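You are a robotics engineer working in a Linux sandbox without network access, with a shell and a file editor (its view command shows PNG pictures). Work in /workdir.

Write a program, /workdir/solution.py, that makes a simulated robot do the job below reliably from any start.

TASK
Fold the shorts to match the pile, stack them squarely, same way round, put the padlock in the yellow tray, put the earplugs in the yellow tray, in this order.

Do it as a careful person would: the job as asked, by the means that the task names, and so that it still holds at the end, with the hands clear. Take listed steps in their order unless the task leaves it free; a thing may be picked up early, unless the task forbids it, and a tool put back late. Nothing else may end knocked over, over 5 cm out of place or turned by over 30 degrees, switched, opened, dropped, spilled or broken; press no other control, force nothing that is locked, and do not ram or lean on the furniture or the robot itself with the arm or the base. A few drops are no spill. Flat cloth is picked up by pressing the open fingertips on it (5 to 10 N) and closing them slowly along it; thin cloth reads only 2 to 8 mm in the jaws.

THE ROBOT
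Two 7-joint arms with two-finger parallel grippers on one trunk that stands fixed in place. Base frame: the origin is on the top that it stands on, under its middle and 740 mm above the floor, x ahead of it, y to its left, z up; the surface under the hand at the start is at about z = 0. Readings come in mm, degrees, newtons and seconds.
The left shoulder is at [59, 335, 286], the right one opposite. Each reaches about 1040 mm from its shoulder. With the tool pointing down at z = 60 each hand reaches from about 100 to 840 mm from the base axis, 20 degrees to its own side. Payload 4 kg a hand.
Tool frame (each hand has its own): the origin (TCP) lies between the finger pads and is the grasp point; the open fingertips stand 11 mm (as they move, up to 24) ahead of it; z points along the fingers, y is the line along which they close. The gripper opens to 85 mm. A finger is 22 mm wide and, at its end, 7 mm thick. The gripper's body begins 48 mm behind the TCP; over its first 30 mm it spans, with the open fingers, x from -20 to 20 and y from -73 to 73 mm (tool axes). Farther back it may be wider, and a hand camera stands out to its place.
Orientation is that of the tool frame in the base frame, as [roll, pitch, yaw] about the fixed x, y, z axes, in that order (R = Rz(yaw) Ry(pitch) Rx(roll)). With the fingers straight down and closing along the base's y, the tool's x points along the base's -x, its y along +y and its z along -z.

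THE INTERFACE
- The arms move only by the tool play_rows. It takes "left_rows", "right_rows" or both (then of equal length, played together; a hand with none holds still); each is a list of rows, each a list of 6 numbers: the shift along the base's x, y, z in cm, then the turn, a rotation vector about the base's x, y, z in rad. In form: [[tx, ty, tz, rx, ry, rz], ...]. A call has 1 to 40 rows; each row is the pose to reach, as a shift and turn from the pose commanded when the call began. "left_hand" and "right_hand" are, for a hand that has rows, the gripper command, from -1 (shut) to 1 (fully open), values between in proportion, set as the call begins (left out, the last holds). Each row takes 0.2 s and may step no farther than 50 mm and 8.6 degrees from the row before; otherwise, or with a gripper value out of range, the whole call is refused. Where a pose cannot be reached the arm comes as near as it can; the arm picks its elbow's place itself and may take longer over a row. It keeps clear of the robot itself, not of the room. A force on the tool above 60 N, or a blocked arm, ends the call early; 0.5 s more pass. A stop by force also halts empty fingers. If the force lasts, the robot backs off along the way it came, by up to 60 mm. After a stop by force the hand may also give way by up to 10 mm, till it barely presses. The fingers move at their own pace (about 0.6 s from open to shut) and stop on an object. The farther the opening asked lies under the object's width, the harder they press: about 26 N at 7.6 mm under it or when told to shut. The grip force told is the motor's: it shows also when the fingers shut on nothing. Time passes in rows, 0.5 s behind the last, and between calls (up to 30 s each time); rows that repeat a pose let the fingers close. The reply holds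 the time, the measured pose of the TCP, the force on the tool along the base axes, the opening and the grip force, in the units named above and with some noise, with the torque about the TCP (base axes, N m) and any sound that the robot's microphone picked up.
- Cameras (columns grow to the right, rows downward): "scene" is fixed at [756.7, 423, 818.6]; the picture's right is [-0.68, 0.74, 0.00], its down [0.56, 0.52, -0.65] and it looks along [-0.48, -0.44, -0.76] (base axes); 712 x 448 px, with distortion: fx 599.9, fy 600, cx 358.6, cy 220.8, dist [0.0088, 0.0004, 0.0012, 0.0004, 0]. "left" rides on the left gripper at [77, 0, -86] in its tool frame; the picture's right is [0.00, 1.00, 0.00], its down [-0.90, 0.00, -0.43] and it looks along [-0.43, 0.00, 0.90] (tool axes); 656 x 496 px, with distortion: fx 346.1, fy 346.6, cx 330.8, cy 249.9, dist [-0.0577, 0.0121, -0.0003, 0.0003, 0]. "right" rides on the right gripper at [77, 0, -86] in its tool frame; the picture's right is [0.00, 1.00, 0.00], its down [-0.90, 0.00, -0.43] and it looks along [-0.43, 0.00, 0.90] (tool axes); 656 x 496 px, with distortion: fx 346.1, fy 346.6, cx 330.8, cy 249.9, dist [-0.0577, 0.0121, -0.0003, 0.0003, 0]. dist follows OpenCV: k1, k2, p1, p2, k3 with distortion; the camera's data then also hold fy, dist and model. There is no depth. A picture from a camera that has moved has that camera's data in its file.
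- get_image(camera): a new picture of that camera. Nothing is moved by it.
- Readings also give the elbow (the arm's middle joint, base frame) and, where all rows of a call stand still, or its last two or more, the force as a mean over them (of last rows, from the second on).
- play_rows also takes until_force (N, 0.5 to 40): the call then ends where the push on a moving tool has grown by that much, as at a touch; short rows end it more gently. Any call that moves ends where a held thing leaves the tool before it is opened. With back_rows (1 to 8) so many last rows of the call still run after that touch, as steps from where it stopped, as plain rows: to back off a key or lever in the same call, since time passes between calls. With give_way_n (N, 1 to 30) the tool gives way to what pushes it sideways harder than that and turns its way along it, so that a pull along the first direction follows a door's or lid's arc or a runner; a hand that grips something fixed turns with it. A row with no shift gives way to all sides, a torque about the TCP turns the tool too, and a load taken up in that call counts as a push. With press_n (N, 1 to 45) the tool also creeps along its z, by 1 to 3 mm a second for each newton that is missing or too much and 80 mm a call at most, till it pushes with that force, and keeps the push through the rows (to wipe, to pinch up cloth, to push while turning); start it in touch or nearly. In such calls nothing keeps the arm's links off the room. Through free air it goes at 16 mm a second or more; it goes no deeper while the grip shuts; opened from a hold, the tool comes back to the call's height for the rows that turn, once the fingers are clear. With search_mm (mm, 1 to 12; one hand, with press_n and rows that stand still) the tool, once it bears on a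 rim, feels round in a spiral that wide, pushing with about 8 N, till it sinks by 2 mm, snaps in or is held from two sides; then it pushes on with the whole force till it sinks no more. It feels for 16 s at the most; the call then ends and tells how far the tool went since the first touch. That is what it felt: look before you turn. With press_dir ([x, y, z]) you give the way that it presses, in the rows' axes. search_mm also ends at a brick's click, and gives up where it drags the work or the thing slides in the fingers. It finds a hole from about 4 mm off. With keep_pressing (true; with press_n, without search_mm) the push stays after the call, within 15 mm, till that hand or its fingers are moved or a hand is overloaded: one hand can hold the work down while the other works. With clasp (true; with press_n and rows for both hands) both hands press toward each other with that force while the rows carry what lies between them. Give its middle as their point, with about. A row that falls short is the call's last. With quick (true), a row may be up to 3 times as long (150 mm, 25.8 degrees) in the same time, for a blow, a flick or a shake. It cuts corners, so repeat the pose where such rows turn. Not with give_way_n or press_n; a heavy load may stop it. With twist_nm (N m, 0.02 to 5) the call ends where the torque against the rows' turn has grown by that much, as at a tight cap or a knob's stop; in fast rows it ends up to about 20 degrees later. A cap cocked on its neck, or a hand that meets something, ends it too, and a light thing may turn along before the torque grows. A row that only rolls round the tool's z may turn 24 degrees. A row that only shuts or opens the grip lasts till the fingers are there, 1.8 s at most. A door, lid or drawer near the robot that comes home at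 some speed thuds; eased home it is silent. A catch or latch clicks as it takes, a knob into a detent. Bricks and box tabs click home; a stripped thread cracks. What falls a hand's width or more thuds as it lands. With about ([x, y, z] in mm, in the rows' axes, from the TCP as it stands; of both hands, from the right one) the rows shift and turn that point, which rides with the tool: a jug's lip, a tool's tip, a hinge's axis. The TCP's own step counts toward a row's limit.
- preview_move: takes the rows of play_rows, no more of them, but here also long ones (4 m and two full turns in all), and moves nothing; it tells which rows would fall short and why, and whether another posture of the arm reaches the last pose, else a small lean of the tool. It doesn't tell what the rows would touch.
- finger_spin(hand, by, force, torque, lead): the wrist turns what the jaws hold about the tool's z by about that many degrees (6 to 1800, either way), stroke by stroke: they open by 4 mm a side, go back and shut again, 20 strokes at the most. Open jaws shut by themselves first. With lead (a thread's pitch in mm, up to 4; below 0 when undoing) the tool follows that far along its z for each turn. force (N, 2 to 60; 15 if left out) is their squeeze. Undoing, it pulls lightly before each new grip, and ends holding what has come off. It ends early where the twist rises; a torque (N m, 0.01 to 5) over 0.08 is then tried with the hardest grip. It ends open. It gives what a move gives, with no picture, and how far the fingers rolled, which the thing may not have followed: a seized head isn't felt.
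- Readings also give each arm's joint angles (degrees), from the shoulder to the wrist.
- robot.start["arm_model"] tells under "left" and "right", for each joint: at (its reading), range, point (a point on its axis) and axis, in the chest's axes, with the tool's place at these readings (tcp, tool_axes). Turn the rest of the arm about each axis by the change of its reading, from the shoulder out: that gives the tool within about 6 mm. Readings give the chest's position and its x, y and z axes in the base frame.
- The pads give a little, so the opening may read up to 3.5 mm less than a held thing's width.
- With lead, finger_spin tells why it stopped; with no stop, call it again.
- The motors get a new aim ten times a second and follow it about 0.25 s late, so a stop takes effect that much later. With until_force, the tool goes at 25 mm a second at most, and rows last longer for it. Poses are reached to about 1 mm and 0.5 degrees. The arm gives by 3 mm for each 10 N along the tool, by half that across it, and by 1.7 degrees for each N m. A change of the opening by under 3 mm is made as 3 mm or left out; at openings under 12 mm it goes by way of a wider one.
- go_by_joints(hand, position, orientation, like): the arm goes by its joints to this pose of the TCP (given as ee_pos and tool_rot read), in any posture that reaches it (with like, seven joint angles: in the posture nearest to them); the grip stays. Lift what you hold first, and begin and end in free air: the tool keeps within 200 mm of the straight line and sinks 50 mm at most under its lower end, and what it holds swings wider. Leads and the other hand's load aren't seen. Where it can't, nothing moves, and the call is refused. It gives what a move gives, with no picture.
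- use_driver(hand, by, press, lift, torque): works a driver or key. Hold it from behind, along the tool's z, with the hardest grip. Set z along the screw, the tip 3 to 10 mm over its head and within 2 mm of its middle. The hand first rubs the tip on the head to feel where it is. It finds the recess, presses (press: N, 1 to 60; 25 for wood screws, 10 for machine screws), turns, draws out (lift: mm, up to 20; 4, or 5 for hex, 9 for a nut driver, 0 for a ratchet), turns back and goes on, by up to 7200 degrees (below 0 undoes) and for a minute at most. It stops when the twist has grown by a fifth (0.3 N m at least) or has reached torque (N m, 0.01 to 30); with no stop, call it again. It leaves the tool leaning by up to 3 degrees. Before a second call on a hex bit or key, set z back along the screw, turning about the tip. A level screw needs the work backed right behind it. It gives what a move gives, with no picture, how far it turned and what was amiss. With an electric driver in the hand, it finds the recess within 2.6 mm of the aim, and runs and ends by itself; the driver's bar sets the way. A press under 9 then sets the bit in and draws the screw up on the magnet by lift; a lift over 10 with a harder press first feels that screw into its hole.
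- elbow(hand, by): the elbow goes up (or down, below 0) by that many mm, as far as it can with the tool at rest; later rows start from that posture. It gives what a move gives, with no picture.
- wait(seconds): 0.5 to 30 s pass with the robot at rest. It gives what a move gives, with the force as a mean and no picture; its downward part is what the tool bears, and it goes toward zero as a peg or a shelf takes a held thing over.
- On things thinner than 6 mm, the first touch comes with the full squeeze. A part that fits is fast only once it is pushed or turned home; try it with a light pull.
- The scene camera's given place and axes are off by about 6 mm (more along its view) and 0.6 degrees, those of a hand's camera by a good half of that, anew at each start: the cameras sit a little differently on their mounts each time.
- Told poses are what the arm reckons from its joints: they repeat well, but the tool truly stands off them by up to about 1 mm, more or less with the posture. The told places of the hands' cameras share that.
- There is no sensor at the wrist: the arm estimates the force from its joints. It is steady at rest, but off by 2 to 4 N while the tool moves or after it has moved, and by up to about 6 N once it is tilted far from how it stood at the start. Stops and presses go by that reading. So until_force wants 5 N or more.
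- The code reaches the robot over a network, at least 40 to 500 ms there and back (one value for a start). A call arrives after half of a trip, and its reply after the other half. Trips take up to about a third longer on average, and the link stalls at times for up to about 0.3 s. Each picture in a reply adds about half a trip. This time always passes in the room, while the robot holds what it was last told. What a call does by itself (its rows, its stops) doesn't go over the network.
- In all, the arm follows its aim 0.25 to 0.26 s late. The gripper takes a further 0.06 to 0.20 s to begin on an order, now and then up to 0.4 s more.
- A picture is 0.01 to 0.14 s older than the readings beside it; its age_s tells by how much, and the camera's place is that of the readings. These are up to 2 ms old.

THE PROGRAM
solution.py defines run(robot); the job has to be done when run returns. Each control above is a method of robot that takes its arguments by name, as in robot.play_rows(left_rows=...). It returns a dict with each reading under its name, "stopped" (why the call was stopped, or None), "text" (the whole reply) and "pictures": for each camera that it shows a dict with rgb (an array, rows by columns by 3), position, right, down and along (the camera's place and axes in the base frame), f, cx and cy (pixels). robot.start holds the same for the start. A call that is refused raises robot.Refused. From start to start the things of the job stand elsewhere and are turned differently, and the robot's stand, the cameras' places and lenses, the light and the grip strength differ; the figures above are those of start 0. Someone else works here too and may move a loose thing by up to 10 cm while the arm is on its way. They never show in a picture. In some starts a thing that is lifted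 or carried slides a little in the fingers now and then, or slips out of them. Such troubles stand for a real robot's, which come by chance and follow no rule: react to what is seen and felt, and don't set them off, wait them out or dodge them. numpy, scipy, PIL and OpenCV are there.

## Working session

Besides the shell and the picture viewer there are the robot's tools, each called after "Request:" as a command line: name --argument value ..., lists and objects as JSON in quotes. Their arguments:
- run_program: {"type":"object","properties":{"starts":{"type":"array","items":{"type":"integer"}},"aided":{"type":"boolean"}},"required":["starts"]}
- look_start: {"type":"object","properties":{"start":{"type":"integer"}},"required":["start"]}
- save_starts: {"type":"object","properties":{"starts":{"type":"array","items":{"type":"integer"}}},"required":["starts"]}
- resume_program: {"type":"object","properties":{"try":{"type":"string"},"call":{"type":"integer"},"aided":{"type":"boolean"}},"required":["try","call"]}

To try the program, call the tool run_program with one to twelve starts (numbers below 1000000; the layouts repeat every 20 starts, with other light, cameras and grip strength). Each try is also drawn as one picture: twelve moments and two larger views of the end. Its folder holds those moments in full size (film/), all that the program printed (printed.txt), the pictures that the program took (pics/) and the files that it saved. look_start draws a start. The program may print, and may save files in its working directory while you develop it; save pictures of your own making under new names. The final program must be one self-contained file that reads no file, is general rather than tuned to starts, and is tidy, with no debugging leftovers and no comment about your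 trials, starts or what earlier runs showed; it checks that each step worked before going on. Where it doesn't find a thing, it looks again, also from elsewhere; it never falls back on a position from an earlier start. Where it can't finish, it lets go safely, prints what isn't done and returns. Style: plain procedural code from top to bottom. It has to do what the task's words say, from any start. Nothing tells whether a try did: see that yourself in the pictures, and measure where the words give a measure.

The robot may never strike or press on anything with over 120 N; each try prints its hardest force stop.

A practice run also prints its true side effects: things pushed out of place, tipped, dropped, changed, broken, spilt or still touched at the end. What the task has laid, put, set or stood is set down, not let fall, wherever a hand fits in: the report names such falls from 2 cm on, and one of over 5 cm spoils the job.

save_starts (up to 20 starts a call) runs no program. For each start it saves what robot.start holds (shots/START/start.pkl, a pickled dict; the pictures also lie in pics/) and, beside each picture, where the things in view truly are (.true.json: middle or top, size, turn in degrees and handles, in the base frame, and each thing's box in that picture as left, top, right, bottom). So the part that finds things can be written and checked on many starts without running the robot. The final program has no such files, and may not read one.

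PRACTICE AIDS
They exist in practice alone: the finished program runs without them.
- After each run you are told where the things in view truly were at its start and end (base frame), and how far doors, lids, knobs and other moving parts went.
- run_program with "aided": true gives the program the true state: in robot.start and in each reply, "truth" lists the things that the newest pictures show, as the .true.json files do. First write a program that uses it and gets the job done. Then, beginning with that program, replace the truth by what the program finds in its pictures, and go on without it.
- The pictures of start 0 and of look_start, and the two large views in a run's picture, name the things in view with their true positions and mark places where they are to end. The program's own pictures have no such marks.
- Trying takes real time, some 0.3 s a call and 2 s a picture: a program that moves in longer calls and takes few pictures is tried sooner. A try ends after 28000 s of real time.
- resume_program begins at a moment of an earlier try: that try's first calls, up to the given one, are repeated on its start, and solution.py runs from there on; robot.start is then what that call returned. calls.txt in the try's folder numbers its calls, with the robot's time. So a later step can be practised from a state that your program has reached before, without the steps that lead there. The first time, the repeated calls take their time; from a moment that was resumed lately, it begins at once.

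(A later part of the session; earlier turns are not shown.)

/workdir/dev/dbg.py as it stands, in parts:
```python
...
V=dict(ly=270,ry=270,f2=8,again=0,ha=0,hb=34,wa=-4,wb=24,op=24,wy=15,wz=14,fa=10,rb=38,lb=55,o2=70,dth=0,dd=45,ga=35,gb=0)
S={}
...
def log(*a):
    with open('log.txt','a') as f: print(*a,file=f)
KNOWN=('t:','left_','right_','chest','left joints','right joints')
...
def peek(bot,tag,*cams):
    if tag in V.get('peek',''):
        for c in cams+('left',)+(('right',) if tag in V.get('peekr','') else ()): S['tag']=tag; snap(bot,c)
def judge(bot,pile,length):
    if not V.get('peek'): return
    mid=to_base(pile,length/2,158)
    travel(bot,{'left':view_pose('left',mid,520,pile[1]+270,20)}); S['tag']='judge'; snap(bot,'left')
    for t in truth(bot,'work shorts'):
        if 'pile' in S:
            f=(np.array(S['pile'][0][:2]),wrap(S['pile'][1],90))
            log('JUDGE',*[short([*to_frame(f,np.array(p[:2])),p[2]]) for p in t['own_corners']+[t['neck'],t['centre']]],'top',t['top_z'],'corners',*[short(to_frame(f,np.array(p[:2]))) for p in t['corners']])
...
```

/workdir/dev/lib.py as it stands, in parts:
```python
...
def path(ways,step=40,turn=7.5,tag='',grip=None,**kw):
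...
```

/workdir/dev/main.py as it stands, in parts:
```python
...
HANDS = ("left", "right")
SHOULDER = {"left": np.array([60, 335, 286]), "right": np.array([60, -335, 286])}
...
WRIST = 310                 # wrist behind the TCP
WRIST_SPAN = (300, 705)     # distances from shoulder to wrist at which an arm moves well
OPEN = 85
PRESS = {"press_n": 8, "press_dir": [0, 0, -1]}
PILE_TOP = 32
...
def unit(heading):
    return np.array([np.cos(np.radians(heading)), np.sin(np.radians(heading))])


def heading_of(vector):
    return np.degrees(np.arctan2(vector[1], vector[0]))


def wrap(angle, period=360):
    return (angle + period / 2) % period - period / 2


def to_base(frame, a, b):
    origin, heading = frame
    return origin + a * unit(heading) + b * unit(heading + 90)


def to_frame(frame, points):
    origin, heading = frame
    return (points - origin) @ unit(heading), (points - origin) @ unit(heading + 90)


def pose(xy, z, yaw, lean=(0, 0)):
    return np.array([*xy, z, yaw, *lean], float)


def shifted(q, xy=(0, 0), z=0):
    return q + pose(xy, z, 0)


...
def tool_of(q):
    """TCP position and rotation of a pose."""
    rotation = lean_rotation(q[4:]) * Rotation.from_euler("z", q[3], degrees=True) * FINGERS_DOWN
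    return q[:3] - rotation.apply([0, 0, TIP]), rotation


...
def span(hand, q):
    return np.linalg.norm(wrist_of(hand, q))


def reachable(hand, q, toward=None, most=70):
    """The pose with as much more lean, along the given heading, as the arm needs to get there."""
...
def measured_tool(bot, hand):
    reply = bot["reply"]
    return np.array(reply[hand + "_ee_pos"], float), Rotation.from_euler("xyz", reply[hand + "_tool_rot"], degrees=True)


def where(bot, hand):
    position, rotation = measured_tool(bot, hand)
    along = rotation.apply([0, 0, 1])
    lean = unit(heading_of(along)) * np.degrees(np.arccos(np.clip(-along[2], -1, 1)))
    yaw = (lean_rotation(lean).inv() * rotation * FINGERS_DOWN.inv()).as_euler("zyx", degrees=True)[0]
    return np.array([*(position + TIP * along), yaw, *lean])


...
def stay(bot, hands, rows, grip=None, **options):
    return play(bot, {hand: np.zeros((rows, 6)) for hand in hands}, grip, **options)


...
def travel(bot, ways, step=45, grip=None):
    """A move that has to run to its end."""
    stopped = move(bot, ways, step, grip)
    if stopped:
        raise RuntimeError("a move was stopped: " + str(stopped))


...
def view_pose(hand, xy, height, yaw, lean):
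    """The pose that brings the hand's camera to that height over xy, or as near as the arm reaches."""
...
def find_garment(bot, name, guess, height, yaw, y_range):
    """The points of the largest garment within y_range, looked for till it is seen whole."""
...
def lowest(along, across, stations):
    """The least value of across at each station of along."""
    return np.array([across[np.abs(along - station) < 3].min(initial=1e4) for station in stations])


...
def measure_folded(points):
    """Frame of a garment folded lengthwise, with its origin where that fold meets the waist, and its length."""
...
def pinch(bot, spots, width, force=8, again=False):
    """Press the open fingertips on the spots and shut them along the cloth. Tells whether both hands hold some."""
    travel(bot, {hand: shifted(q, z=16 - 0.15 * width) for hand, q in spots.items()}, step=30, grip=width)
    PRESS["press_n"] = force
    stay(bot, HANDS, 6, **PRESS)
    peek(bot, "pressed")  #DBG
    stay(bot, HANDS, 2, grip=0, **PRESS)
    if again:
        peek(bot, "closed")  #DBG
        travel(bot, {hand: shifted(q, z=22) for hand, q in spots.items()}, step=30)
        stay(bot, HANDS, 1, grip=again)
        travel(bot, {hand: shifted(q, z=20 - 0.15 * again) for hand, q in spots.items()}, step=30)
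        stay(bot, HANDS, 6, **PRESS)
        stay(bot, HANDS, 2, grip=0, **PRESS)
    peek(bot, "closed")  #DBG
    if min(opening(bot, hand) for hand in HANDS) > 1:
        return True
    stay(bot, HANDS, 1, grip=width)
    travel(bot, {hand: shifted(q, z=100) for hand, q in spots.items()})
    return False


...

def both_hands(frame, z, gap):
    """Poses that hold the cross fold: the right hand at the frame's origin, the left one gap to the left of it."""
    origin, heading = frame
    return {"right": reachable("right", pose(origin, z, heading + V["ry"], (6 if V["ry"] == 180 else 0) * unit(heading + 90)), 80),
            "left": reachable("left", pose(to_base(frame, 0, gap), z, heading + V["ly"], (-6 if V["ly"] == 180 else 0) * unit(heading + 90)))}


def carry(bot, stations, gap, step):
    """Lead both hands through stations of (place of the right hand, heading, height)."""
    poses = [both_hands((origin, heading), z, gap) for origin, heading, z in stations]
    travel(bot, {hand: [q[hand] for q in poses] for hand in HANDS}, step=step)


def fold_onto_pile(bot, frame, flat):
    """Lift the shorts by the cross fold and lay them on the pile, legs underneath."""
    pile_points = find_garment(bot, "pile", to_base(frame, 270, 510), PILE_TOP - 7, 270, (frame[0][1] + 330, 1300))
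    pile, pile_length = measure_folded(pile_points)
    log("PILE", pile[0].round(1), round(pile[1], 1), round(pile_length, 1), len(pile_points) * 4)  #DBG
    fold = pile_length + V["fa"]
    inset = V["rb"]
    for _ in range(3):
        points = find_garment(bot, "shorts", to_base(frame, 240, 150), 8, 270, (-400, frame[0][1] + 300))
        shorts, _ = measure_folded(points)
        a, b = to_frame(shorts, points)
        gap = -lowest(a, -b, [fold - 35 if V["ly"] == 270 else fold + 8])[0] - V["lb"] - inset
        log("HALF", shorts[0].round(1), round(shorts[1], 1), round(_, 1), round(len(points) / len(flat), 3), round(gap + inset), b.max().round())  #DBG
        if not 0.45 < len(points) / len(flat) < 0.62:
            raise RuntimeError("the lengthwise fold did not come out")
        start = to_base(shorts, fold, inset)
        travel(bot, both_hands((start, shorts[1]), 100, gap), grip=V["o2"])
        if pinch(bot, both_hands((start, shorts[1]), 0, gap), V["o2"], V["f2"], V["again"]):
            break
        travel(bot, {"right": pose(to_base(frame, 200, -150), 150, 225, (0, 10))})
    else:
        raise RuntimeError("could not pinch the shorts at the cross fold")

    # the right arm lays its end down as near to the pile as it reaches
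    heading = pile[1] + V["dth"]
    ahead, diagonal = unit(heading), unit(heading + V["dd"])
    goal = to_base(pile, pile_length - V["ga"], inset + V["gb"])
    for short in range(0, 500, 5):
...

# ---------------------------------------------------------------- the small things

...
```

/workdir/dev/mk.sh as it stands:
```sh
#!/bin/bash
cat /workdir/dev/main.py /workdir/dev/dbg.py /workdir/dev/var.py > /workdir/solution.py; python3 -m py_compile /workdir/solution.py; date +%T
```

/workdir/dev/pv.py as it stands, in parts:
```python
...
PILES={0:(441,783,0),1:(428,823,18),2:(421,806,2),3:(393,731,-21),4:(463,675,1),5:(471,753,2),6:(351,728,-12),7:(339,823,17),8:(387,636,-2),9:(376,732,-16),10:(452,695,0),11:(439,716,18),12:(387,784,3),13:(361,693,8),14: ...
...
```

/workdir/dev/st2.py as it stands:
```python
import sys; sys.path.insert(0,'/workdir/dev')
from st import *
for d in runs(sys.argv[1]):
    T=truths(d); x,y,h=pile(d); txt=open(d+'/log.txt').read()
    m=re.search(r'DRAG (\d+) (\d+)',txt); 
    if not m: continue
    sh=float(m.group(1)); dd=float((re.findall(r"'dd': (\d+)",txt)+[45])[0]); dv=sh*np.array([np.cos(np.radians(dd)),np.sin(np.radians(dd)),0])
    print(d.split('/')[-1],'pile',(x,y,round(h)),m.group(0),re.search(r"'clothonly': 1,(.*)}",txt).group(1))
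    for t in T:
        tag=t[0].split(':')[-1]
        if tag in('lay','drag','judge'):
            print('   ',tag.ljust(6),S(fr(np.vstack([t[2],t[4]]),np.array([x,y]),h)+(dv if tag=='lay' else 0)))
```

View /workdir/dev/s.jpg

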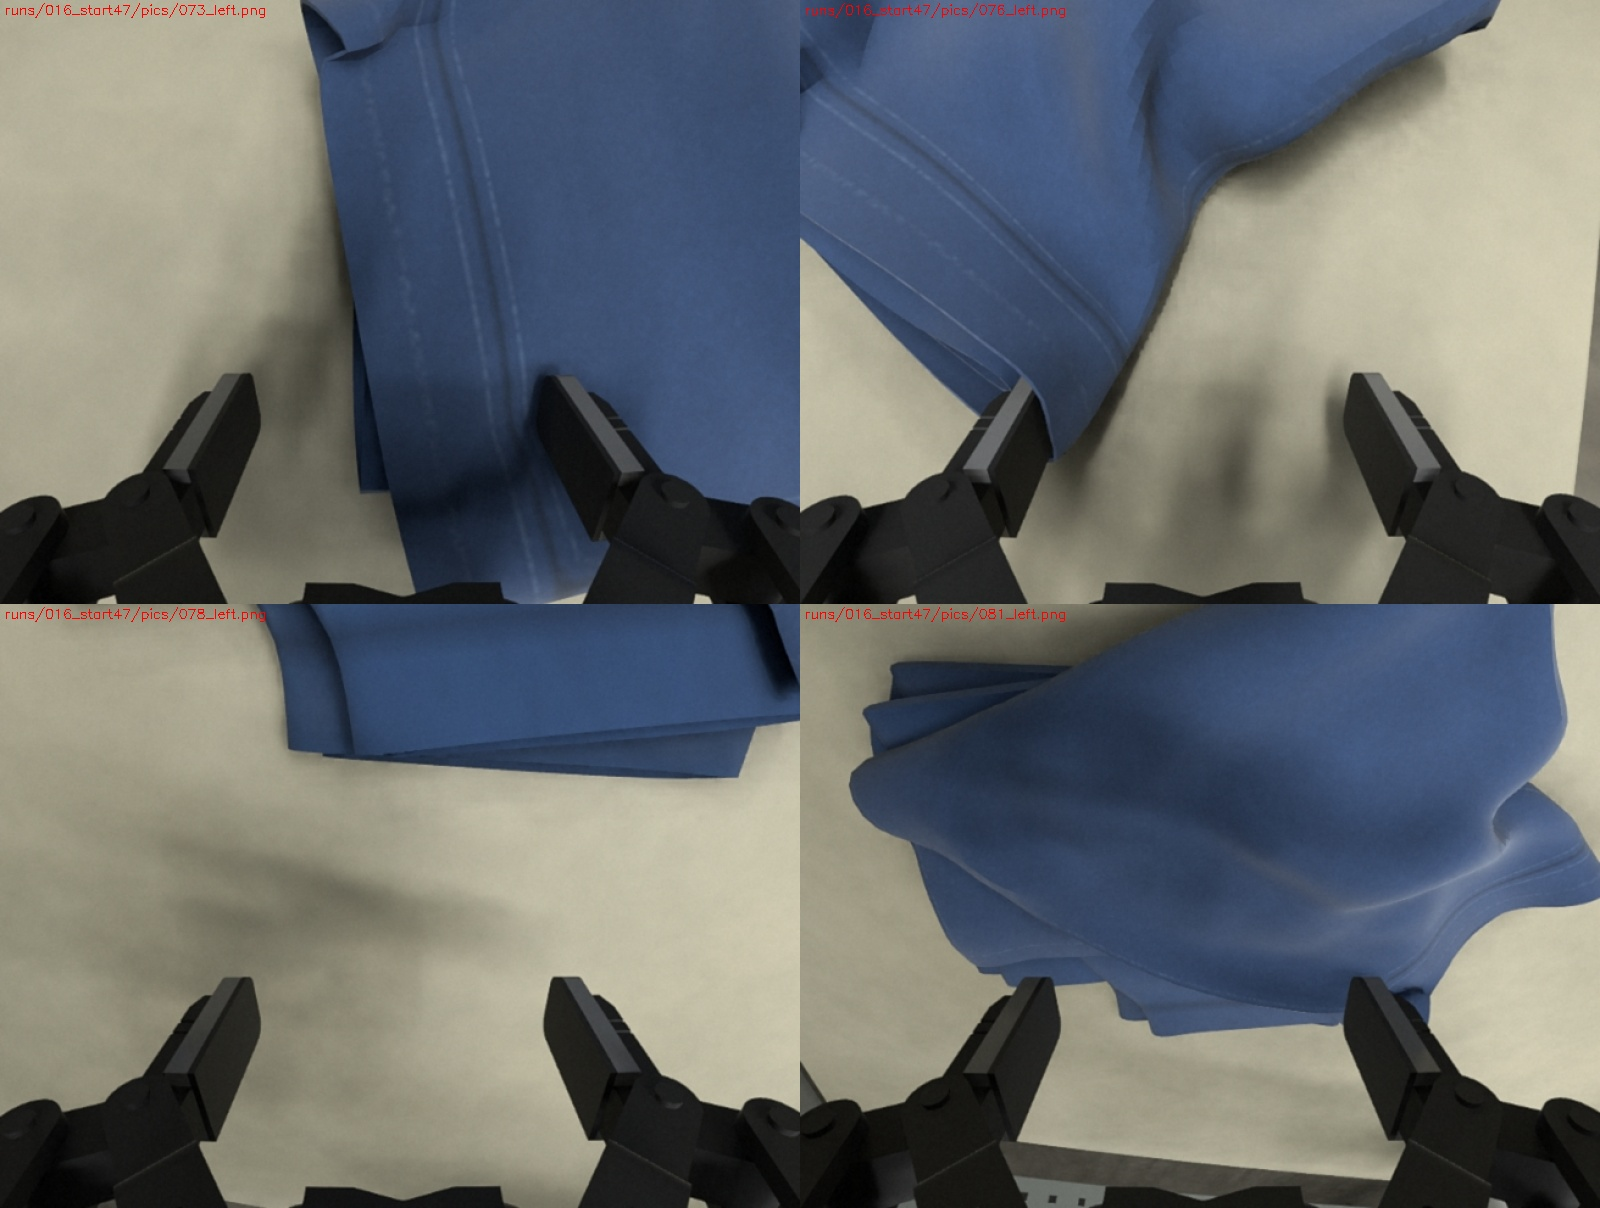

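```bash
cd /workdir; python3 - <<'E'
import re
s=open('dev/main.py').read()
a=s.index('def both_hands'); b=s.index('# ---------------------------------------------------------------- the small things')
new='''def both_hands(frame, z, gap):
    """Poses that hold the cross fold: the right hand at the frame's origin, the left one gap to the left of it."""
    origin, heading = frame
    right = pose(origin, z, heading + 270, V["rl"] * unit(heading + 90))
    return {"right": reachable("right", right, heading_of(origin - SHOULDER["right"][:2]) + V["tw"] - 0.5 * V["rl"] * np.sin(np.radians(heading + 20))),
            "left": reachable("left", pose(to_base(frame, 0, gap), z, heading + 270))}


def carry(bot, stations, gap, step):
    """Lead both hands through stations of (place of the right hand, heading, height)."""
    poses = [both_hands((origin, heading), z, gap) for origin, heading, z in stations]
    travel(bot, {hand: [q[hand] for q in poses] for hand in HANDS}, step=step)


def fold_onto_pile(bot, frame, flat):
    """Lift the shorts by the cross fold and lay them on the pile, legs underneath."""
    pile_points = find_garment(bot, "pile", to_base(frame, 270, 510), PILE_TOP - 7, 270, (frame[0][1] + 330, 1300))
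    pile, pile_length = measure_folded(pile_points)
    log("PILE", pile[0].round(1), round(pile[1], 1), round(pile_length, 1), len(pile_points) * 4)  #DBG
    fold = pile_length + V["fa"]
    inset = V["rb"]
    for _ in range(3):
        points = find_garment(bot, "shorts", to_base(frame, 240, 150), 8, 270, (-400, frame[0][1] + 300))
        shorts, _ = measure_folded(points)
        a, b = to_frame(shorts, points)
        gap = -lowest(a, -b, [fold - 35])[0] - V["lb"] - inset
        log("HALF", shorts[0].round(1), round(shorts[1], 1), round(_, 1), round(len(points) / len(flat), 3), round(gap + inset), b.max().round())  #DBG
        if not 0.45 < len(points) / len(flat) < 0.62:
            raise RuntimeError("the lengthwise fold did not come out")
        start = to_base(shorts, fold, inset)
        travel(bot, both_hands((start, shorts[1]), 100, gap), grip=V["o2"])
        if pinch(bot, both_hands((start, shorts[1]), 0, gap), V["o2"], V["f2"], V["again"]):
            break
        travel(bot, {"right": pose(to_base(frame, 200, -150), 150, 225, (0, 10))})
    else:
        raise RuntimeError("could not pinch the shorts at the cross fold")

    # the right arm lays its end down as near to the pile as it reaches
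    heading = pile[1] + V["dth"]
    ahead, left, diagonal = unit(heading), unit(heading + 90), unit(heading + V["dd"])
    goal = to_base(pile, pile_length - V["ga"], inset + V["gb"])
    hang, touch, low = fold + 25, fold - 10, PILE_TOP + 14
    for short in range(0, 500, 5):
        landing = goal - short * diagonal
        q = both_hands((landing, heading), low, gap)["right"]
        if span("right", q) <= WRIST_SPAN[1] and np.linalg.norm(q[4:]) <= V["ml"]:
            break
    back = unit(shorts[1] + 180)
    run_up = min(V["ru"], (landing[0] - 190) / ahead[0])
    log("DRAG", short, round(run_up))  #DBG
    carry(bot, [(start, shorts[1], 60), (start + 40 * back, shorts[1], 170), (start + 80 * back, shorts[1], hang)], gap - V["sl"], 25)
    peek(bot, "hang")  #DBG
    carry(bot, [(landing - run_up * ahead, heading, hang)], gap - V["sl"], 25)
    stay(bot, HANDS, 3)
    peek(bot, "over")  #DBG
    way_down = [(landing - (run_up + part * (15 - run_up)) * ahead + np.interp(part, [0, 0.3, 1], [V["sk0"], V["sk"], 0]) * left,
                 heading, touch + part * (low + 4 - touch)) for part in np.linspace(0, 1, 11)]
    carry(bot, way_down + [(landing, heading, low)], gap - V["sl"], 20)
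    peek(bot, "lay")  #DBG
    here = where(bot, "right")
    stay(bot, ["right"], 1, grip=30)
    out = -tool_of(here)[1].apply([0, 0, 1])
    wiped = shifted(here, V["rw"] * ahead, 5)
    travel(bot, {"right": [wiped, shifted(wiped, 70 * out[:2], 70 * out[2] + 20)]}, step=15)
    travel(bot, {"right": pose((450, frame[0][1] - 100), 250, here[3] - wrap(here[3] - 225), (0, 10))}, grip=OPEN)
    peek(bot, "rfree")  #DBG

    # the left hand draws them the rest of the way
    end = reachable("left", pose(to_base((goal, heading), 0, gap), low, heading + 270))
    travel(bot, {"left": end}, step=12)
    peek(bot, "drag")  #DBG
    stay(bot, ["left"], 1, grip=V["lo"])
    travel(bot, {"left": [reachable("left", shifted(end, V["lw"] * ahead, z)) for z in (V["lz"], 70)]}, step=15)
    judge(bot, pile, pile_length)  #DBG
    if V.get("clothonly"): return  #DBG
    stack = find_garment(bot, "stack", pile_points.mean(axis=0), PILE_TOP + 5, 270, (frame[0][1] + 330, 1300))
    a, b = to_frame(pile, stack)
    log("STACK", *np.round([a.min(), a.max() - pile_length, b.min(), b.max()]))  #DBG


'''
s=s[:a]+new+s[b:]
s=s.replace('WRIST_SPAN = (300, 705)','WRIST_SPAN = (300, 715)')
s=s.replace('''    stay(bot, HANDS, 2, grip=0, **PRESS)
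    if again:''','''    if stay(bot, HANDS, 2, grip=0, **PRESS):
        stay(bot, HANDS, 1, grip=0)
    if again:''')
open('dev/main.py','w').write(s)
d=open('dev/dbg.py').read()
d=re.sub(r'V=dict\(.*\)\n','V=dict(f2=10,again=0,ha=0,hb=36,wa=3,wb=32,op=24,wy=15,wz=14,fa=10,rb=38,lb=45,o2=85,dth=0,dd=45,ga=35,gb=0,rl=0,tw=8,ml=68,ru=270,sl=5,sk0=0,sk=0,rw=25,lo=30,lw=35,lz=3)\n',d,1)
d=d.replace("travel(bot,{'left':view_pose('left',mid,520,pile[1]+270,20)})","travel(bot,{'left':view_pose('left',to_base(pile,length/2,120),520,pile[1]+270,12)},grip=OPEN)")
open('dev/dbg.py','w').write(d)
E
cat > dev/var.py <<'E'
def variant(lay):
    v=dict(peek='closed hang over lay rfree drag')
    v['clothonly']=1
    P=dict(lo=44,lw=14,lz=10); R=dict(lo=30,lw=35,lz=22)
    v.update({0:dict(rl=30,sk=35,**P),12:dict(rl=30,**R),9:dict(rl=30,sk=35,**R),18:dict(rl=0,sk=35,**P),3:dict(rl=0,**P),1:dict(rl=30,**P),
     8:dict(rl=0,sk=35,**R),14:dict(rl=0,sk=35,dd=38,**R),7:dict(rl=30,sk=35,dd=38,**P),11:dict(rl=0,**R),4:dict(rl=30,**P),19:dict(rl=30,sk=35,sk0=20,**R)}[lay])
    return v
E
dev/mk.sh; sed -i "s/re.search(r\"'clothonly': 1,(.\*)}\",txt).group(1)/re.search(r\"'clothonly': 1,(.*)}\",txt).group(1).replace(\"'\",'').replace(': ','=')/; s/in('lay','drag','judge')/in('lay','rfree','drag','judge')/; s/if tag=='lay' else/if tag in('lay','rfree') else/" dev/st2.py
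cat > dev/t2.py <<'E'
import sys; sys.path.insert(0,'/workdir/dev'); sys.path.insert(0,'/workdir')
from pv import PILES
import numpy as np, solution as s
for k,(x,y,t) in PILES.items():
    out=[]
    f=(np.array([x,y],float),t)
    for rl in (0,30):
        s.V['rl']=rl
        goal=s.to_base(f,105,-156+38); dg=s.unit(t+45)
        for short in range(0,500,5):
            l=goal-short*dg; q=s.both_hands((l,t),46,200)['right']
            if s.span('right',q)<=715 and np.linalg.norm(q[4:])<=68: break
        ru=min(270,(l[0]-190)/np.cos(np.radians(t)))
        m=s.both_hands((l-0.72*ru*s.unit(t)+35*s.unit(t+90),t),205,200)['right']; b=s.both_hands((l-ru*s.unit(t),t),305,200)['right']
        out.append(f"{short:4d} {ru:4.0f} lean {q[4:].round()} mid {m[:2].round()} {m[4:].round()} {s.span('right',m):.0f} top {b[:2].round()} {b[4:].round()} {s.span('right',b):.0f}")
    print(f"{k:2d} {t:3d} |",' |'.join(out))
E
python3 dev/t2.py
```

```text
20:21:43
 0   0 |  110  270 lean [18. 64.] mid [274. 622.] [ 5. 57.] 712 top [198. 587.] [ 0. 51.] 715 | 115  270 lean [14. 66.] mid [270. 619.] [ 4. 56.] 713 top [195. 584.] [ 2. 50.] 715
 1  18 |  185  270 lean [19. 62.] mid [285. 552.] [ 5. 42.] 714 top [224. 495.] [ 2. 36.] 714 | 195  270 lean [10. 67.] mid [280. 543.] [-5. 44.] 710 top [219. 486.] [-8. 36.] 715
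 2   2 |  130  252 lean [16. 64.] mid [259. 625.] [ 4. 57.] 712 top [190. 588.] [ 0. 51.] 714 | 135  248 lean [12. 66.] mid [258. 622.] [ 3. 56.] 714 top [190. 584.] [ 1. 51.] 711
 3 -21 |    0  270 lean [16. 59.] mid [280. 686.] [ 5. 70.] 736 top [197. 680.] [-0. 70.] 728 |   0  270 lean [18. 57.] mid [280. 686.] [14. 82.] 715 top [197. 680.] [10. 73.] 713
 4   1 |   25  270 lean [24. 61.] mid [358. 572.] [ 9. 50.] 711 top [283. 536.] [ 5. 45.] 714 |  35  270 lean [16. 63.] mid [351. 565.] [ 5. 49.] 714 top [276. 529.] [ 2. 44.] 715
 5   2 |  100  270 lean [21. 63.] mid [316. 594.] [ 7. 53.] 711 top [242. 556.] [ 3. 47.] 713 | 110  270 lean [14. 65.] mid [310. 586.] [ 4. 51.] 711 top [235. 549.] [ 1. 46.] 712
 6 -12 |    0  245 lean [14. 59.] mid [264. 662.] [ 4. 68.] 714 top [190. 642.] [-0. 63.] 713 |   0  245 lean [15. 59.] mid [264. 662.] [10. 66.] 713 top [190. 642.] [ 7. 61.] 714
 7  17 |  145  226 lean [14. 67.] mid [240. 599.] [ 3. 50.] 712 top [190. 547.] [ 0. 44.] 712 | 160  218 lean [ 5. 65.] mid [238. 587.] [-4. 49.] 713 top [190. 536.] [-6. 43.] 711
 8  -2 |    0  270 lean [15. 44.] mid [295. 556.] [ 5. 44.] 711 top [218. 524.] [ 2. 41.] 711 |   0  270 lean [ 9. 48.] mid [295. 556.] [ 4. 44.] 713 top [218. 524.] [ 2. 41.] 711
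 9 -16 |    0  265 lean [16. 61.] mid [271. 676.] [ 5. 70.] 725 top [190. 663.] [-1. 69.] 713 |   0  265 lean [17. 61.] mid [271. 676.] [12. 73.] 714 top [190. 663.] [ 9. 67.] 714
10   0 |   35  270 lean [22. 61.] mid [338. 587.] [ 8. 52.] 711 top [262. 552.] [ 4. 47.] 713 |  40  270 lean [17. 65.] mid [334. 584.] [ 5. 52.] 711 top [259. 549.] [ 3. 47.] 711
11  18 |   90  270 lean [23. 64.] mid [339. 529.] [ 7. 40.] 713 top [278. 473.] [ 4. 35.] 710 | 110  270 lean [11. 65.] mid [330. 511.] [-5. 42.] 711 top [269. 455.] [-8. 34.] 715
12   3 |   95  245 lean [16. 65.] mid [257. 627.] [ 4. 57.] 713 top [190. 588.] [ 0. 51.] 715 | 100  241 lean [11. 67.] mid [256. 623.] [ 3. 57.] 712 top [190. 585.] [ 1. 51.] 712
13   8 |   10  270 lean [19. 64.] mid [278. 590.] [ 5. 50.] 712 top [208. 545.] [ 1. 44.] 713 |  20  270 lean [11. 66.] mid [272. 582.] [ 0. 49.] 711 top [202. 537.] [-2. 44.] 710
14   7 |  105  263 lean [17. 64.] mid [259. 604.] [ 4. 52.] 711 top [190. 560.] [ 0. 46.] 713 | 110  260 lean [11. 67.] mid [258. 600.] [ 0. 51.] 714 top [190. 556.] [-2. 46.] 714
15   4 |  125  270 lean [18. 64.] mid [266. 610.] [ 4. 53.] 714 top [193. 569.] [ 0. 48.] 712 | 130  269 lean [12. 66.] mid [263. 606.] [ 2. 53.] 714 top [190. 566.] [-0. 47.] 715
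16   8 |  135  243 lean [15. 63.] mid [252. 609.] [ 3. 53.] 711 top [190. 565.] [ 0. 47.] 713 | 140  239 lean [10. 66.] mid [252. 606.] [ 0. 52.] 714 top [190. 562.] [-2. 47.] 714
17  20 |  110  270 lean [22. 60.] mid [335. 519.] [ 7. 38.] 713 top [276. 460.] [ 4. 33.] 710 | 125  270 lean [11. 66.] mid [329. 505.] [-6. 40.] 714 top [269. 446.] [-9. 34.] 711
18  12 |  160  238 lean [15. 65.] mid [248. 604.] [ 3. 51.] 714 top [190. 556.] [ 0. 45.] 715 | 170  233 lean [ 8. 66.] mid [246. 596.] [-2. 51.] 713 top [190. 548.] [-4. 45.] 711
19   5 |  120  241 lean [15. 63.] mid [254. 619.] [ 3. 55.] 713 top [190. 579.] [ 0. 50.] 711 | 125  237 lean [10. 66.] mid [253. 616.] [ 2. 55.] 713 top [190. 575.] [-0. 49.] 714<stdin>:93: DeprecationWarning: 'count' is passed as positional argument
```

```bash
cd /workdir; cat > dev/e2.py <<'E'
PILES={0:(441,783,0),1:(428,823,18),2:(421,806,2),3:(393,731,-21),4:(463,675,1),5:(471,753,2),6:(351,728,-12),7:(339,823,17),8:(387,636,-2),9:(376,732,-16),10:(452,695,0),11:(439,716,18),12:(387,784,3),13:(361,693,8),14:(397,779,7),15:(431,793,4),16:(391,809,8),17:(437,727,20),18:(383,833,12),19:(392,800,5)}
def run(robot):
    bot = {"robot": robot, "reply": robot.start}
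    S['n']=0; open('log.txt','w').close(); V['peek']=''; V['rl']=30
    q=both_hands((np.array([330,240]),0),305,200)
    travel(bot,{'left':q['left']}); travel(bot,{'right':q['right']})
    for k in (3,6,9,12,7,0,18):
        x,y,t=PILES[k]; f=(np.array([x,y],float),t)
        goal=to_base(f,105,-156+38); dg=unit(t+45)
        for short in range(0,500,5):
            l=goal-short*dg; q=both_hands((l,t),46,200)['right']
            if span('right',q)<=715 and np.linalg.norm(q[4:])<=68: break
        for xm,tw in ((190,8),(190,25),(220,8)):
            ru=min(270,(l[0]-xm)/np.cos(np.radians(t)))
            st=[]
            for p in (0,0.25,0.5,0.75,1):
                V['tw']=tw+(8-tw)*p
                st.append(both_hands((l-ru*(1-p)*unit(t),t),270-224*p,200))
            rows={}
            for h in HANDS:
                here,facing=measured_tool(bot,h)
                rows[h+'_rows']=[[*((tool_of(q[h])[0]-here)/10).tolist(),*(tool_of(q[h])[1]*facing.inv()).as_rotvec().tolist()] for q in st]
            r=robot.preview_move(**rows)
            print(k,xm,tw,st[0]['right'].round(),[l for l in r['text'].split('\n') if not l.startswith(KNOWN)])
E
cat dev/main.py dev/dbg.py dev/e2.py > solution.py
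```

```text
(no output)
```

Request:
run_program --starts '[0]'

```text
start 0: the program ran to its end; ended at 21 s after 23 calls; force stops 0; side effects: none; picture: runs/017_start0/film.png
truly, at the start (base frame, mm): blue work shorts middle [372.0, 295.0, 3.0], its own corners (two of the hem, then the upper outer ends) [[610.0, -22.0, 7.0], [610.0, 612.0, 7.0], [130.0, 493.0, 7.0], [131.0, 100.0, 11.0]], the middle of its top edge [130.0, 295.0, 2.0], 100% lying open; padlock middle [598.0, -195.0, 9.0], turned -116.0 degrees; issue tray top [476.0, -206.0, 4.0], turned 4.0 degrees; earplugs middle [586.0, -81.0, 10.0], turned 82.0 degrees; yellow tray middle [476.0, -206.0, 13.0], turned 4.0 degrees
truly, at the end (base frame, mm): blue work shorts middle [372.0, 295.0, 3.0], its own corners (two of the hem, then the upper outer ends) [[610.0, -22.0, 7.0], [610.0, 612.0, 7.0], [130.0, 493.0, 7.0], [131.0, 100.0, 11.0]], the middle of its top edge [130.0, 295.0, 2.0], 100% lying open; padlock middle [598.0, -195.0, 9.0], turned -116.0 degrees; issue tray top [476.0, -206.0, 4.0], turned 4.0 degrees; earplugs middle [586.0, -81.0, 10.0], turned 82.0 degrees
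3 190 8 [197. 680. 270. 249.  10.  71.] ['every row is in reach']
3 190 25 [197. 680. 270. 249.  -4.  75.] ['every row is in reach']
3 220 8 [220. 671. 270. 249.  11.  69.] ['every row is in reach']
6 190 8 [190. 642. 270. 258.   7.  59.] ['every row is in reach']
6 190 25 [190. 642. 270. 258.  -2.  61.] ['every row is in reach']
6 220 8 [220. 635. 270. 258.   8.  59.] ['every row is in reach']
9 190 8 [190. 663. 270. 254.   9.  65.] ['every row is in reach']
9 190 25 [190. 663. 270. 254.  -3.  67.] ['every row is in reach']
9 220 8 [220. 654. 270. 254.  10.  64.] ['every row is in reach']
12 190 8 [190. 585. 270. 273.   0.  49.] ['every row is in reach']
12 190 25 [190. 585. 270. 273.  -5.  50.] ['every row is in reach']
12 220 8 [220. 586. 270. 273.   1.  50.] ['every row is in reach']
7 190 8 [190. 536. 270. 287.  -7.  42.] ['every row is in reach']
7 190 25 [190. 536. 270. 287. -10.  42.] ['every row is in reach']
7 220 8 [220. 545. 270. 287.  -6.  43.] ['every row is in reach']
0 190 8 [195. 584. 270. 270.   2.  48.] ['every row is in reach']
0 190 25 [195. 584. 270. 270.  -4.  50.] ['every row is in reach']
0 220 8 [220. 584. 270. 270.   2.  49.] ['every row is in reach']
18 190 8 [190. 548. 270. 282.  -4.  43.] ['every row is in reach']
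18 190 25 [190. 548. 270. 282.  -8.  43.] ['every row is in reach']
18 220 8 [220. 555. 270. 282.  -3.  45.] ['every row is in reach']
```

```bash
cd /workdir; dev/mk.sh
```

```text
20:23:19
```

Request:
run_program --starts '[40,41,43,44,47,48,49,51,52,54,58,59]' --aided true

```text
start 40: the program ran to its end; ended at 92 s after 47 calls; force stops 0; side effects: none; picture: runs/018_start40/film.png
truly, at the start (base frame, mm): blue work shorts middle [372.0, 295.0, 3.0], its own corners (two of the hem, then the upper outer ends) [[610.0, -22.0, 7.0], [610.0, 612.0, 7.0], [130.0, 493.0, 7.0], [131.0, 100.0, 11.0]], the middle of its top edge [130.0, 295.0, 2.0], 100% lying open; padlock middle [598.0, -195.0, 9.0], turned -116.0 degrees; issue tray top [476.0, -206.0, 4.0], turned 4.0 degrees; earplugs middle [586.0, -81.0, 10.0], turned 82.0 degrees; yellow tray middle [476.0, -206.0, 13.0], turned 4.0 degrees
truly, at the end (base frame, mm): blue work shorts middle [454.0, 757.0, 41.0], its own corners (two of the hem, then the upper outer ends) [[396.0, 905.0, 33.0], [391.0, 924.0, 45.0], [287.0, 815.0, 32.0], [303.0, 810.0, 55.0]], the middle of its top edge [287.0, 634.0, 49.0], 31% lying open; padlock middle [598.0, -195.0, 9.0], turned -116.0 degrees; issue tray top [476.0, -206.0, 4.0], turned 4.0 degrees; earplugs middle [586.0, -81.0, 10.0], turned 82.0 degrees; folded blue shorts middle [445.0, 778.0, 24.0], turned 89.0 degrees; folded blue shorts middle [450.0, 784.0, 8.0], turned 86.0 degrees

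start 41: the program ran to its end; ended at 98 s after 47 calls; force stops 0; side effects: none; picture: runs/018_start41/film.png
truly, at the start (base frame, mm): blue work shorts middle [372.0, 295.0, 3.0], its own corners (two of the hem, then the upper outer ends) [[610.0, -22.0, 7.0], [610.0, 612.0, 7.0], [130.0, 493.0, 7.0], [131.0, 100.0, 11.0]], the middle of its top edge [130.0, 295.0, 2.0], 100% lying open; padlock middle [513.0, -129.0, 9.0], turned -68.0 degrees; issue tray top [380.0, -95.0, 4.0], turned 90.0 degrees; earplugs middle [514.0, -240.0, 10.0], turned -52.0 degrees; yellow tray middle [380.0, -95.0, 13.0], turned 90.0 degrees
truly, at the end (base frame, mm): blue work shorts middle [444.0, 805.0, 42.0], its own corners (two of the hem, then the upper outer ends) [[345.0, 923.0, 33.0], [328.0, 937.0, 33.0], [265.0, 805.0, 31.0], [290.0, 809.0, 55.0]], the middle of its top edge [330.0, 633.0, 53.0], 31% lying open; padlock middle [513.0, -129.0, 9.0], turned -68.0 degrees; issue tray top [380.0, -95.0, 4.0], turned 90.0 degrees; earplugs middle [514.0, -240.0, 10.0], turned -52.0 degrees; yellow tray middle [380.0, -95.0, 13.0], turned 90.0 degrees; folded blue shorts middle [428.0, 824.0, 24.0], turned 108.0 degrees; folded blue shorts middle [431.0, 831.0, 8.0], turned 105.0 degrees

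start 43: the program ran to its end; ended at 97 s after 47 calls; force stops 0; side effects: none; picture: runs/018_start43/film.png
truly, at the start (base frame, mm): blue work shorts middle [372.0, 195.0, 3.0], its own corners (two of the hem, then the upper outer ends) [[610.0, -122.0, 7.0], [610.0, 512.0, 7.0], [130.0, 393.0, 7.0], [131.0, 0.0, 11.0]], the middle of its top edge [130.0, 195.0, 2.0], 100% lying open; padlock middle [544.0, -240.0, 9.0], turned 69.0 degrees; issue tray top [380.0, -195.0, 4.0], turned 90.0 degrees; earplugs middle [541.0, -174.0, 10.0], turned 86.0 degrees; yellow tray middle [380.0, -195.0, 13.0], turned 90.0 degrees
truly, at the end (base frame, mm): blue work shorts middle [400.0, 706.0, 42.0], its own corners (two of the hem, then the upper outer ends) [[399.0, 864.0, 33.0], [399.0, 889.0, 45.0], [268.0, 825.0, 36.0], [279.0, 803.0, 58.0]], the middle of its top edge [202.0, 647.0, 52.0], 32% lying open; padlock middle [544.0, -240.0, 9.0], turned 69.0 degrees; issue tray top [380.0, -195.0, 4.0], turned 90.0 degrees; earplugs middle [541.0, -174.0, 10.0], turned 86.0 degrees; yellow tray middle [380.0, -195.0, 13.0], turned 90.0 degrees; folded blue shorts middle [394.0, 731.0, 24.0], turned 69.0 degrees

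start 44: the program ran to its end; ended at 99 s after 47 calls; force stops 0; side effects: none; picture: runs/018_start44/film.png
truly, at the start (base frame, mm): blue work shorts middle [372.0, 145.0, 3.0], its own corners (two of the hem, then the upper outer ends) [[610.0, -172.0, 7.0], [610.0, 462.0, 7.0], [130.0, 343.0, 7.0], [131.0, -50.0, 11.0]], the middle of its top edge [130.0, 145.0, 2.0], 100% lying open; padlock middle [522.0, -288.0, 9.0], turned -1.0 degrees; issue tray top [380.0, -245.0, 4.0], turned 90.0 degrees; earplugs middle [591.0, -358.0, 10.0], turned 145.0 degrees; yellow tray middle [380.0, -245.0, 13.0], turned 90.0 degrees
truly, at the end (base frame, mm): blue work shorts middle [473.0, 653.0, 42.0], its own corners (two of the hem, then the upper outer ends) [[407.0, 804.0, 33.0], [387.0, 811.0, 31.0], [301.0, 683.0, 36.0], [324.0, 686.0, 54.0]], the middle of its top edge [334.0, 505.0, 54.0], 31% lying open; padlock middle [522.0, -288.0, 9.0], turned -1.0 degrees; issue tray top [380.0, -245.0, 4.0], turned 90.0 degrees; earplugs middle [591.0, -358.0, 10.0], turned 145.0 degrees; yellow tray middle [380.0, -245.0, 13.0], turned 90.0 degrees; folded blue shorts middle [464.0, 675.0, 24.0], turned 92.0 degrees; folded blue shorts middle [469.0, 681.0, 8.0], turned 89.0 degrees

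start 47: the program ran to its end; ended at 95 s after 51 calls; force stops 0; side effects: none; picture: runs/018_start47/film.png
truly, at the start (base frame, mm): blue work shorts middle [372.0, 295.0, 3.0], its own corners (two of the hem, then the upper outer ends) [[610.0, -22.0, 7.0], [610.0, 612.0, 7.0], [130.0, 493.0, 7.0], [131.0, 100.0, 11.0]], the middle of its top edge [130.0, 295.0, 2.0], 100% lying open; padlock middle [563.0, -235.0, 9.0], turned 135.0 degrees; issue tray top [380.0, -95.0, 4.0], turned 90.0 degrees; earplugs middle [583.0, -117.0, 10.0], turned 100.0 degrees; yellow tray middle [380.0, -95.0, 13.0], turned 90.0 degrees
truly, at the end (base frame, mm): blue work shorts middle [350.0, 818.0, 42.0], its own corners (two of the hem, then the upper outer ends) [[284.0, 954.0, 33.0], [257.0, 969.0, 33.0], [166.0, 833.0, 19.0], [191.0, 828.0, 60.0]], the middle of its top edge [221.0, 649.0, 44.0], 32% lying open; padlock middle [563.0, -235.0, 9.0], turned 135.0 degrees; issue tray top [380.0, -95.0, 4.0], turned 90.0 degrees; earplugs middle [583.0, -117.0, 10.0], turned 100.0 degrees; yellow tray middle [380.0, -95.0, 13.0], turned 90.0 degrees; folded blue shorts middle [339.0, 824.0, 24.0], turned 107.0 degrees; folded blue shorts middle [342.0, 831.0, 8.0], turned 105.0 degrees

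start 48: the program ran to its end; ended at 94 s after 47 calls; force stops 0; side effects: none; picture: runs/018_start48/film.png
truly, at the start (base frame, mm): blue work shorts middle [372.0, 95.0, 3.0], its own corners (two of the hem, then the upper outer ends) [[610.0, -222.0, 7.0], [610.0, 412.0, 7.0], [130.0, 293.0, 7.0], [131.0, -100.0, 11.0]], the middle of its top edge [130.0, 95.0, 2.0], 100% lying open; padlock middle [612.0, -283.0, 9.0], turned -137.0 degrees; issue tray top [380.0, -295.0, 4.0], turned 90.0 degrees; earplugs middle [512.0, -266.0, 10.0], turned 79.0 degrees; yellow tray middle [380.0, -295.0, 13.0], turned 90.0 degrees
truly, at the end (base frame, mm): blue work shorts middle [403.0, 622.0, 43.0], its own corners (two of the hem, then the upper outer ends) [[378.0, 785.0, 33.0], [342.0, 796.0, 32.0], [234.0, 676.0, 36.0], [254.0, 669.0, 58.0]], the middle of its top edge [240.0, 490.0, 47.0], 31% lying open; padlock middle [612.0, -283.0, 9.0], turned -137.0 degrees; issue tray top [380.0, -295.0, 4.0], turned 90.0 degrees; earplugs middle [512.0, -266.0, 10.0], turned 79.0 degrees; yellow tray middle [380.0, -295.0, 13.0], turned 90.0 degrees; folded blue shorts middle [387.0, 636.0, 24.0], turned 88.0 degrees

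start 49: the program ran to its end; ended at 112 s after 51 calls; force stops 0; side effects: none; picture: runs/018_start49/film.png
truly, at the start (base frame, mm): blue work shorts middle [372.0, 195.0, 3.0], its own corners (two of the hem, then the upper outer ends) [[610.0, -122.0, 7.0], [610.0, 512.0, 7.0], [130.0, 393.0, 7.0], [131.0, 0.0, 11.0]], the middle of its top edge [130.0, 195.0, 2.0], 100% lying open; padlock middle [591.0, -268.0, 9.0], turned -6.0 degrees; issue tray top [380.0, -195.0, 4.0], turned 90.0 degrees; earplugs middle [514.0, -188.0, 10.0], turned -129.0 degrees; yellow tray middle [380.0, -195.0, 13.0], turned 90.0 degrees
truly, at the end (base frame, mm): blue work shorts middle [386.0, 710.0, 42.0], its own corners (two of the hem, then the upper outer ends) [[376.0, 879.0, 33.0], [337.0, 889.0, 24.0], [242.0, 795.0, 37.0], [250.0, 792.0, 57.0]], the middle of its top edge [208.0, 607.0, 46.0], 32% lying open; padlock middle [591.0, -268.0, 9.0], turned -6.0 degrees; issue tray top [380.0, -195.0, 4.0], turned 90.0 degrees; earplugs middle [514.0, -188.0, 10.0], turned -129.0 degrees; yellow tray middle [380.0, -195.0, 13.0], turned 90.0 degrees; folded blue shorts middle [376.0, 732.0, 24.0], turned 74.0 degrees; folded blue shorts middle [383.0, 736.0, 8.0], turned 71.0 degrees

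start 51: the program ran to its end; ended at 97 s after 47 calls; force stops 0; side effects: none; picture: runs/018_start51/film.png
truly, at the start (base frame, mm): blue work shorts middle [372.0, 195.0, 3.0], its own corners (two of the hem, then the upper outer ends) [[610.0, -122.0, 7.0], [610.0, 512.0, 7.0], [130.0, 393.0, 7.0], [131.0, 0.0, 11.0]], the middle of its top edge [130.0, 195.0, 2.0], 100% lying open; padlock middle [554.0, -269.0, 9.0], turned -85.0 degrees; issue tray top [380.0, -195.0, 4.0], turned 90.0 degrees; earplugs middle [562.0, -195.0, 10.0], turned 31.0 degrees; yellow tray middle [380.0, -195.0, 13.0], turned 90.0 degrees
truly, at the end (base frame, mm): blue work shorts middle [463.0, 706.0, 42.0], its own corners (two of the hem, then the upper outer ends) [[371.0, 825.0, 33.0], [348.0, 842.0, 34.0], [280.0, 697.0, 31.0], [304.0, 710.0, 52.0]], the middle of its top edge [349.0, 535.0, 57.0], 33% lying open; padlock middle [554.0, -269.0, 9.0], turned -85.0 degrees; issue tray top [380.0, -195.0, 4.0], turned 90.0 degrees; earplugs middle [562.0, -195.0, 10.0], turned 31.0 degrees; yellow tray middle [380.0, -195.0, 13.0], turned 90.0 degrees; folded blue shorts middle [440.0, 717.0, 24.0], turned 108.0 degrees

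start 52: the program ran to its end; ended at 95 s after 50 calls; force stops 0; side effects: none; picture: runs/018_start52/film.png
truly, at the start (base frame, mm): blue work shorts middle [372.0, 295.0, 3.0], its own corners (two of the hem, then the upper outer ends) [[610.0, -22.0, 7.0], [610.0, 612.0, 7.0], [130.0, 493.0, 7.0], [131.0, 100.0, 11.0]], the middle of its top edge [130.0, 295.0, 2.0], 100% lying open; padlock middle [554.0, -108.0, 9.0], turned 1.0 degrees; issue tray top [380.0, -95.0, 4.0], turned 90.0 degrees; earplugs middle [403.0, -260.0, 10.0], turned 161.0 degrees; yellow tray middle [380.0, -95.0, 13.0], turned 90.0 degrees
truly, at the end (base frame, mm): blue work shorts middle [395.0, 762.0, 42.0], its own corners (two of the hem, then the upper outer ends) [[339.0, 885.0, 33.0], [314.0, 920.0, 44.0], [227.0, 805.0, 31.0], [243.0, 812.0, 51.0]], the middle of its top edge [240.0, 630.0, 55.0], 31% lying open; padlock middle [554.0, -108.0, 9.0], turned 1.0 degrees; issue tray top [380.0, -95.0, 4.0], turned 90.0 degrees; earplugs middle [403.0, -260.0, 10.0], turned 161.0 degrees; yellow tray middle [380.0, -95.0, 13.0], turned 90.0 degrees; folded blue shorts middle [388.0, 785.0, 24.0], turned 93.0 degrees; folded blue shorts middle [393.0, 791.0, 8.0], turned 91.0 degrees

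start 54: the program ran to its end; ended at 87 s after 51 calls; force stops 0; side effects: none; picture: runs/018_start54/film.png
truly, at the start (base frame, mm): blue work shorts middle [372.0, 295.0, 3.0], its own corners (two of the hem, then the upper outer ends) [[610.0, -22.0, 7.0], [610.0, 612.0, 7.0], [130.0, 493.0, 7.0], [131.0, 100.0, 11.0]], the middle of its top edge [130.0, 295.0, 2.0], 100% lying open; padlock middle [514.0, -76.0, 9.0], turned 47.0 degrees; issue tray top [380.0, -95.0, 4.0], turned 90.0 degrees; earplugs middle [589.0, -198.0, 10.0], turned 44.0 degrees; yellow tray middle [380.0, -95.0, 13.0], turned 90.0 degrees
truly, at the end (base frame, mm): blue work shorts middle [405.0, 766.0, 41.0], its own corners (two of the hem, then the upper outer ends) [[347.0, 912.0, 33.0], [337.0, 940.0, 27.0], [231.0, 808.0, 28.0], [251.0, 810.0, 50.0]], the middle of its top edge [249.0, 627.0, 49.0], 32% lying open; padlock middle [514.0, -76.0, 9.0], turned 47.0 degrees; issue tray top [380.0, -95.0, 4.0], turned 90.0 degrees; earplugs middle [589.0, -198.0, 10.0], turned 44.0 degrees; yellow tray middle [380.0, -95.0, 13.0], turned 90.0 degrees; folded blue shorts middle [398.0, 780.0, 24.0], turned 97.0 degrees; folded blue shorts middle [402.0, 786.0, 8.0], turned 94.0 degrees

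start 58: the program ran to its end; ended at 95 s after 50 calls; force stops 0; side effects: none; picture: runs/018_start58/film.png
truly, at the start (base frame, mm): blue work shorts middle [372.0, 295.0, 3.0], its own corners (two of the hem, then the upper outer ends) [[610.0, -22.0, 7.0], [610.0, 612.0, 7.0], [130.0, 493.0, 7.0], [131.0, 100.0, 11.0]], the middle of its top edge [130.0, 295.0, 2.0], 100% lying open; padlock middle [546.0, -61.0, 9.0], turned 103.0 degrees; issue tray top [380.0, -95.0, 4.0], turned 90.0 degrees; earplugs middle [472.0, -255.0, 10.0], turned 173.0 degrees; yellow tray middle [380.0, -95.0, 13.0], turned 90.0 degrees
truly, at the end (base frame, mm): blue work shorts middle [395.0, 815.0, 42.0], its own corners (two of the hem, then the upper outer ends) [[322.0, 948.0, 33.0], [295.0, 974.0, 30.0], [218.0, 838.0, 31.0], [245.0, 826.0, 50.0]], the middle of its top edge [269.0, 649.0, 44.0], 32% lying open; padlock middle [546.0, -61.0, 9.0], turned 103.0 degrees; issue tray top [380.0, -95.0, 4.0], turned 90.0 degrees; earplugs middle [472.0, -255.0, 10.0], turned 173.0 degrees; yellow tray middle [380.0, -95.0, 13.0], turned 90.0 degrees; folded blue shorts middle [384.0, 834.0, 24.0], turned 102.0 degrees; folded blue shorts middle [388.0, 840.0, 8.0], turned 99.0 degrees

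start 59: the program ran to its end; ended at 84 s after 46 calls; force stops 0; side effects: none; picture: runs/018_start59/film.png
truly, at the start (base frame, mm): blue work shorts middle [372.0, 295.0, 3.0], its own corners (two of the hem, then the upper outer ends) [[610.0, -22.0, 7.0], [610.0, 612.0, 7.0], [130.0, 493.0, 7.0], [131.0, 100.0, 11.0]], the middle of its top edge [130.0, 295.0, 2.0], 100% lying open; padlock middle [513.0, -200.0, 9.0], turned -44.0 degrees; issue tray top [380.0, -95.0, 4.0], turned 90.0 degrees; earplugs middle [518.0, -95.0, 10.0], turned -21.0 degrees; yellow tray middle [380.0, -95.0, 13.0], turned 90.0 degrees
truly, at the end (base frame, mm): blue work shorts middle [391.0, 787.0, 41.0], its own corners (two of the hem, then the upper outer ends) [[358.0, 924.0, 34.0], [319.0, 953.0, 20.0], [224.0, 829.0, 23.0], [235.0, 821.0, 51.0]], the middle of its top edge [241.0, 640.0, 44.0], 32% lying open; padlock middle [513.0, -200.0, 9.0], turned -44.0 degrees; issue tray top [380.0, -95.0, 4.0], turned 90.0 degrees; earplugs middle [518.0, -95.0, 10.0], turned -21.0 degrees; yellow tray middle [380.0, -95.0, 13.0], turned 90.0 degrees; folded blue shorts middle [392.0, 800.0, 24.0], turned 95.0 degrees; folded blue shorts middle [397.0, 806.0, 8.0], turned 93.0 degrees
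```

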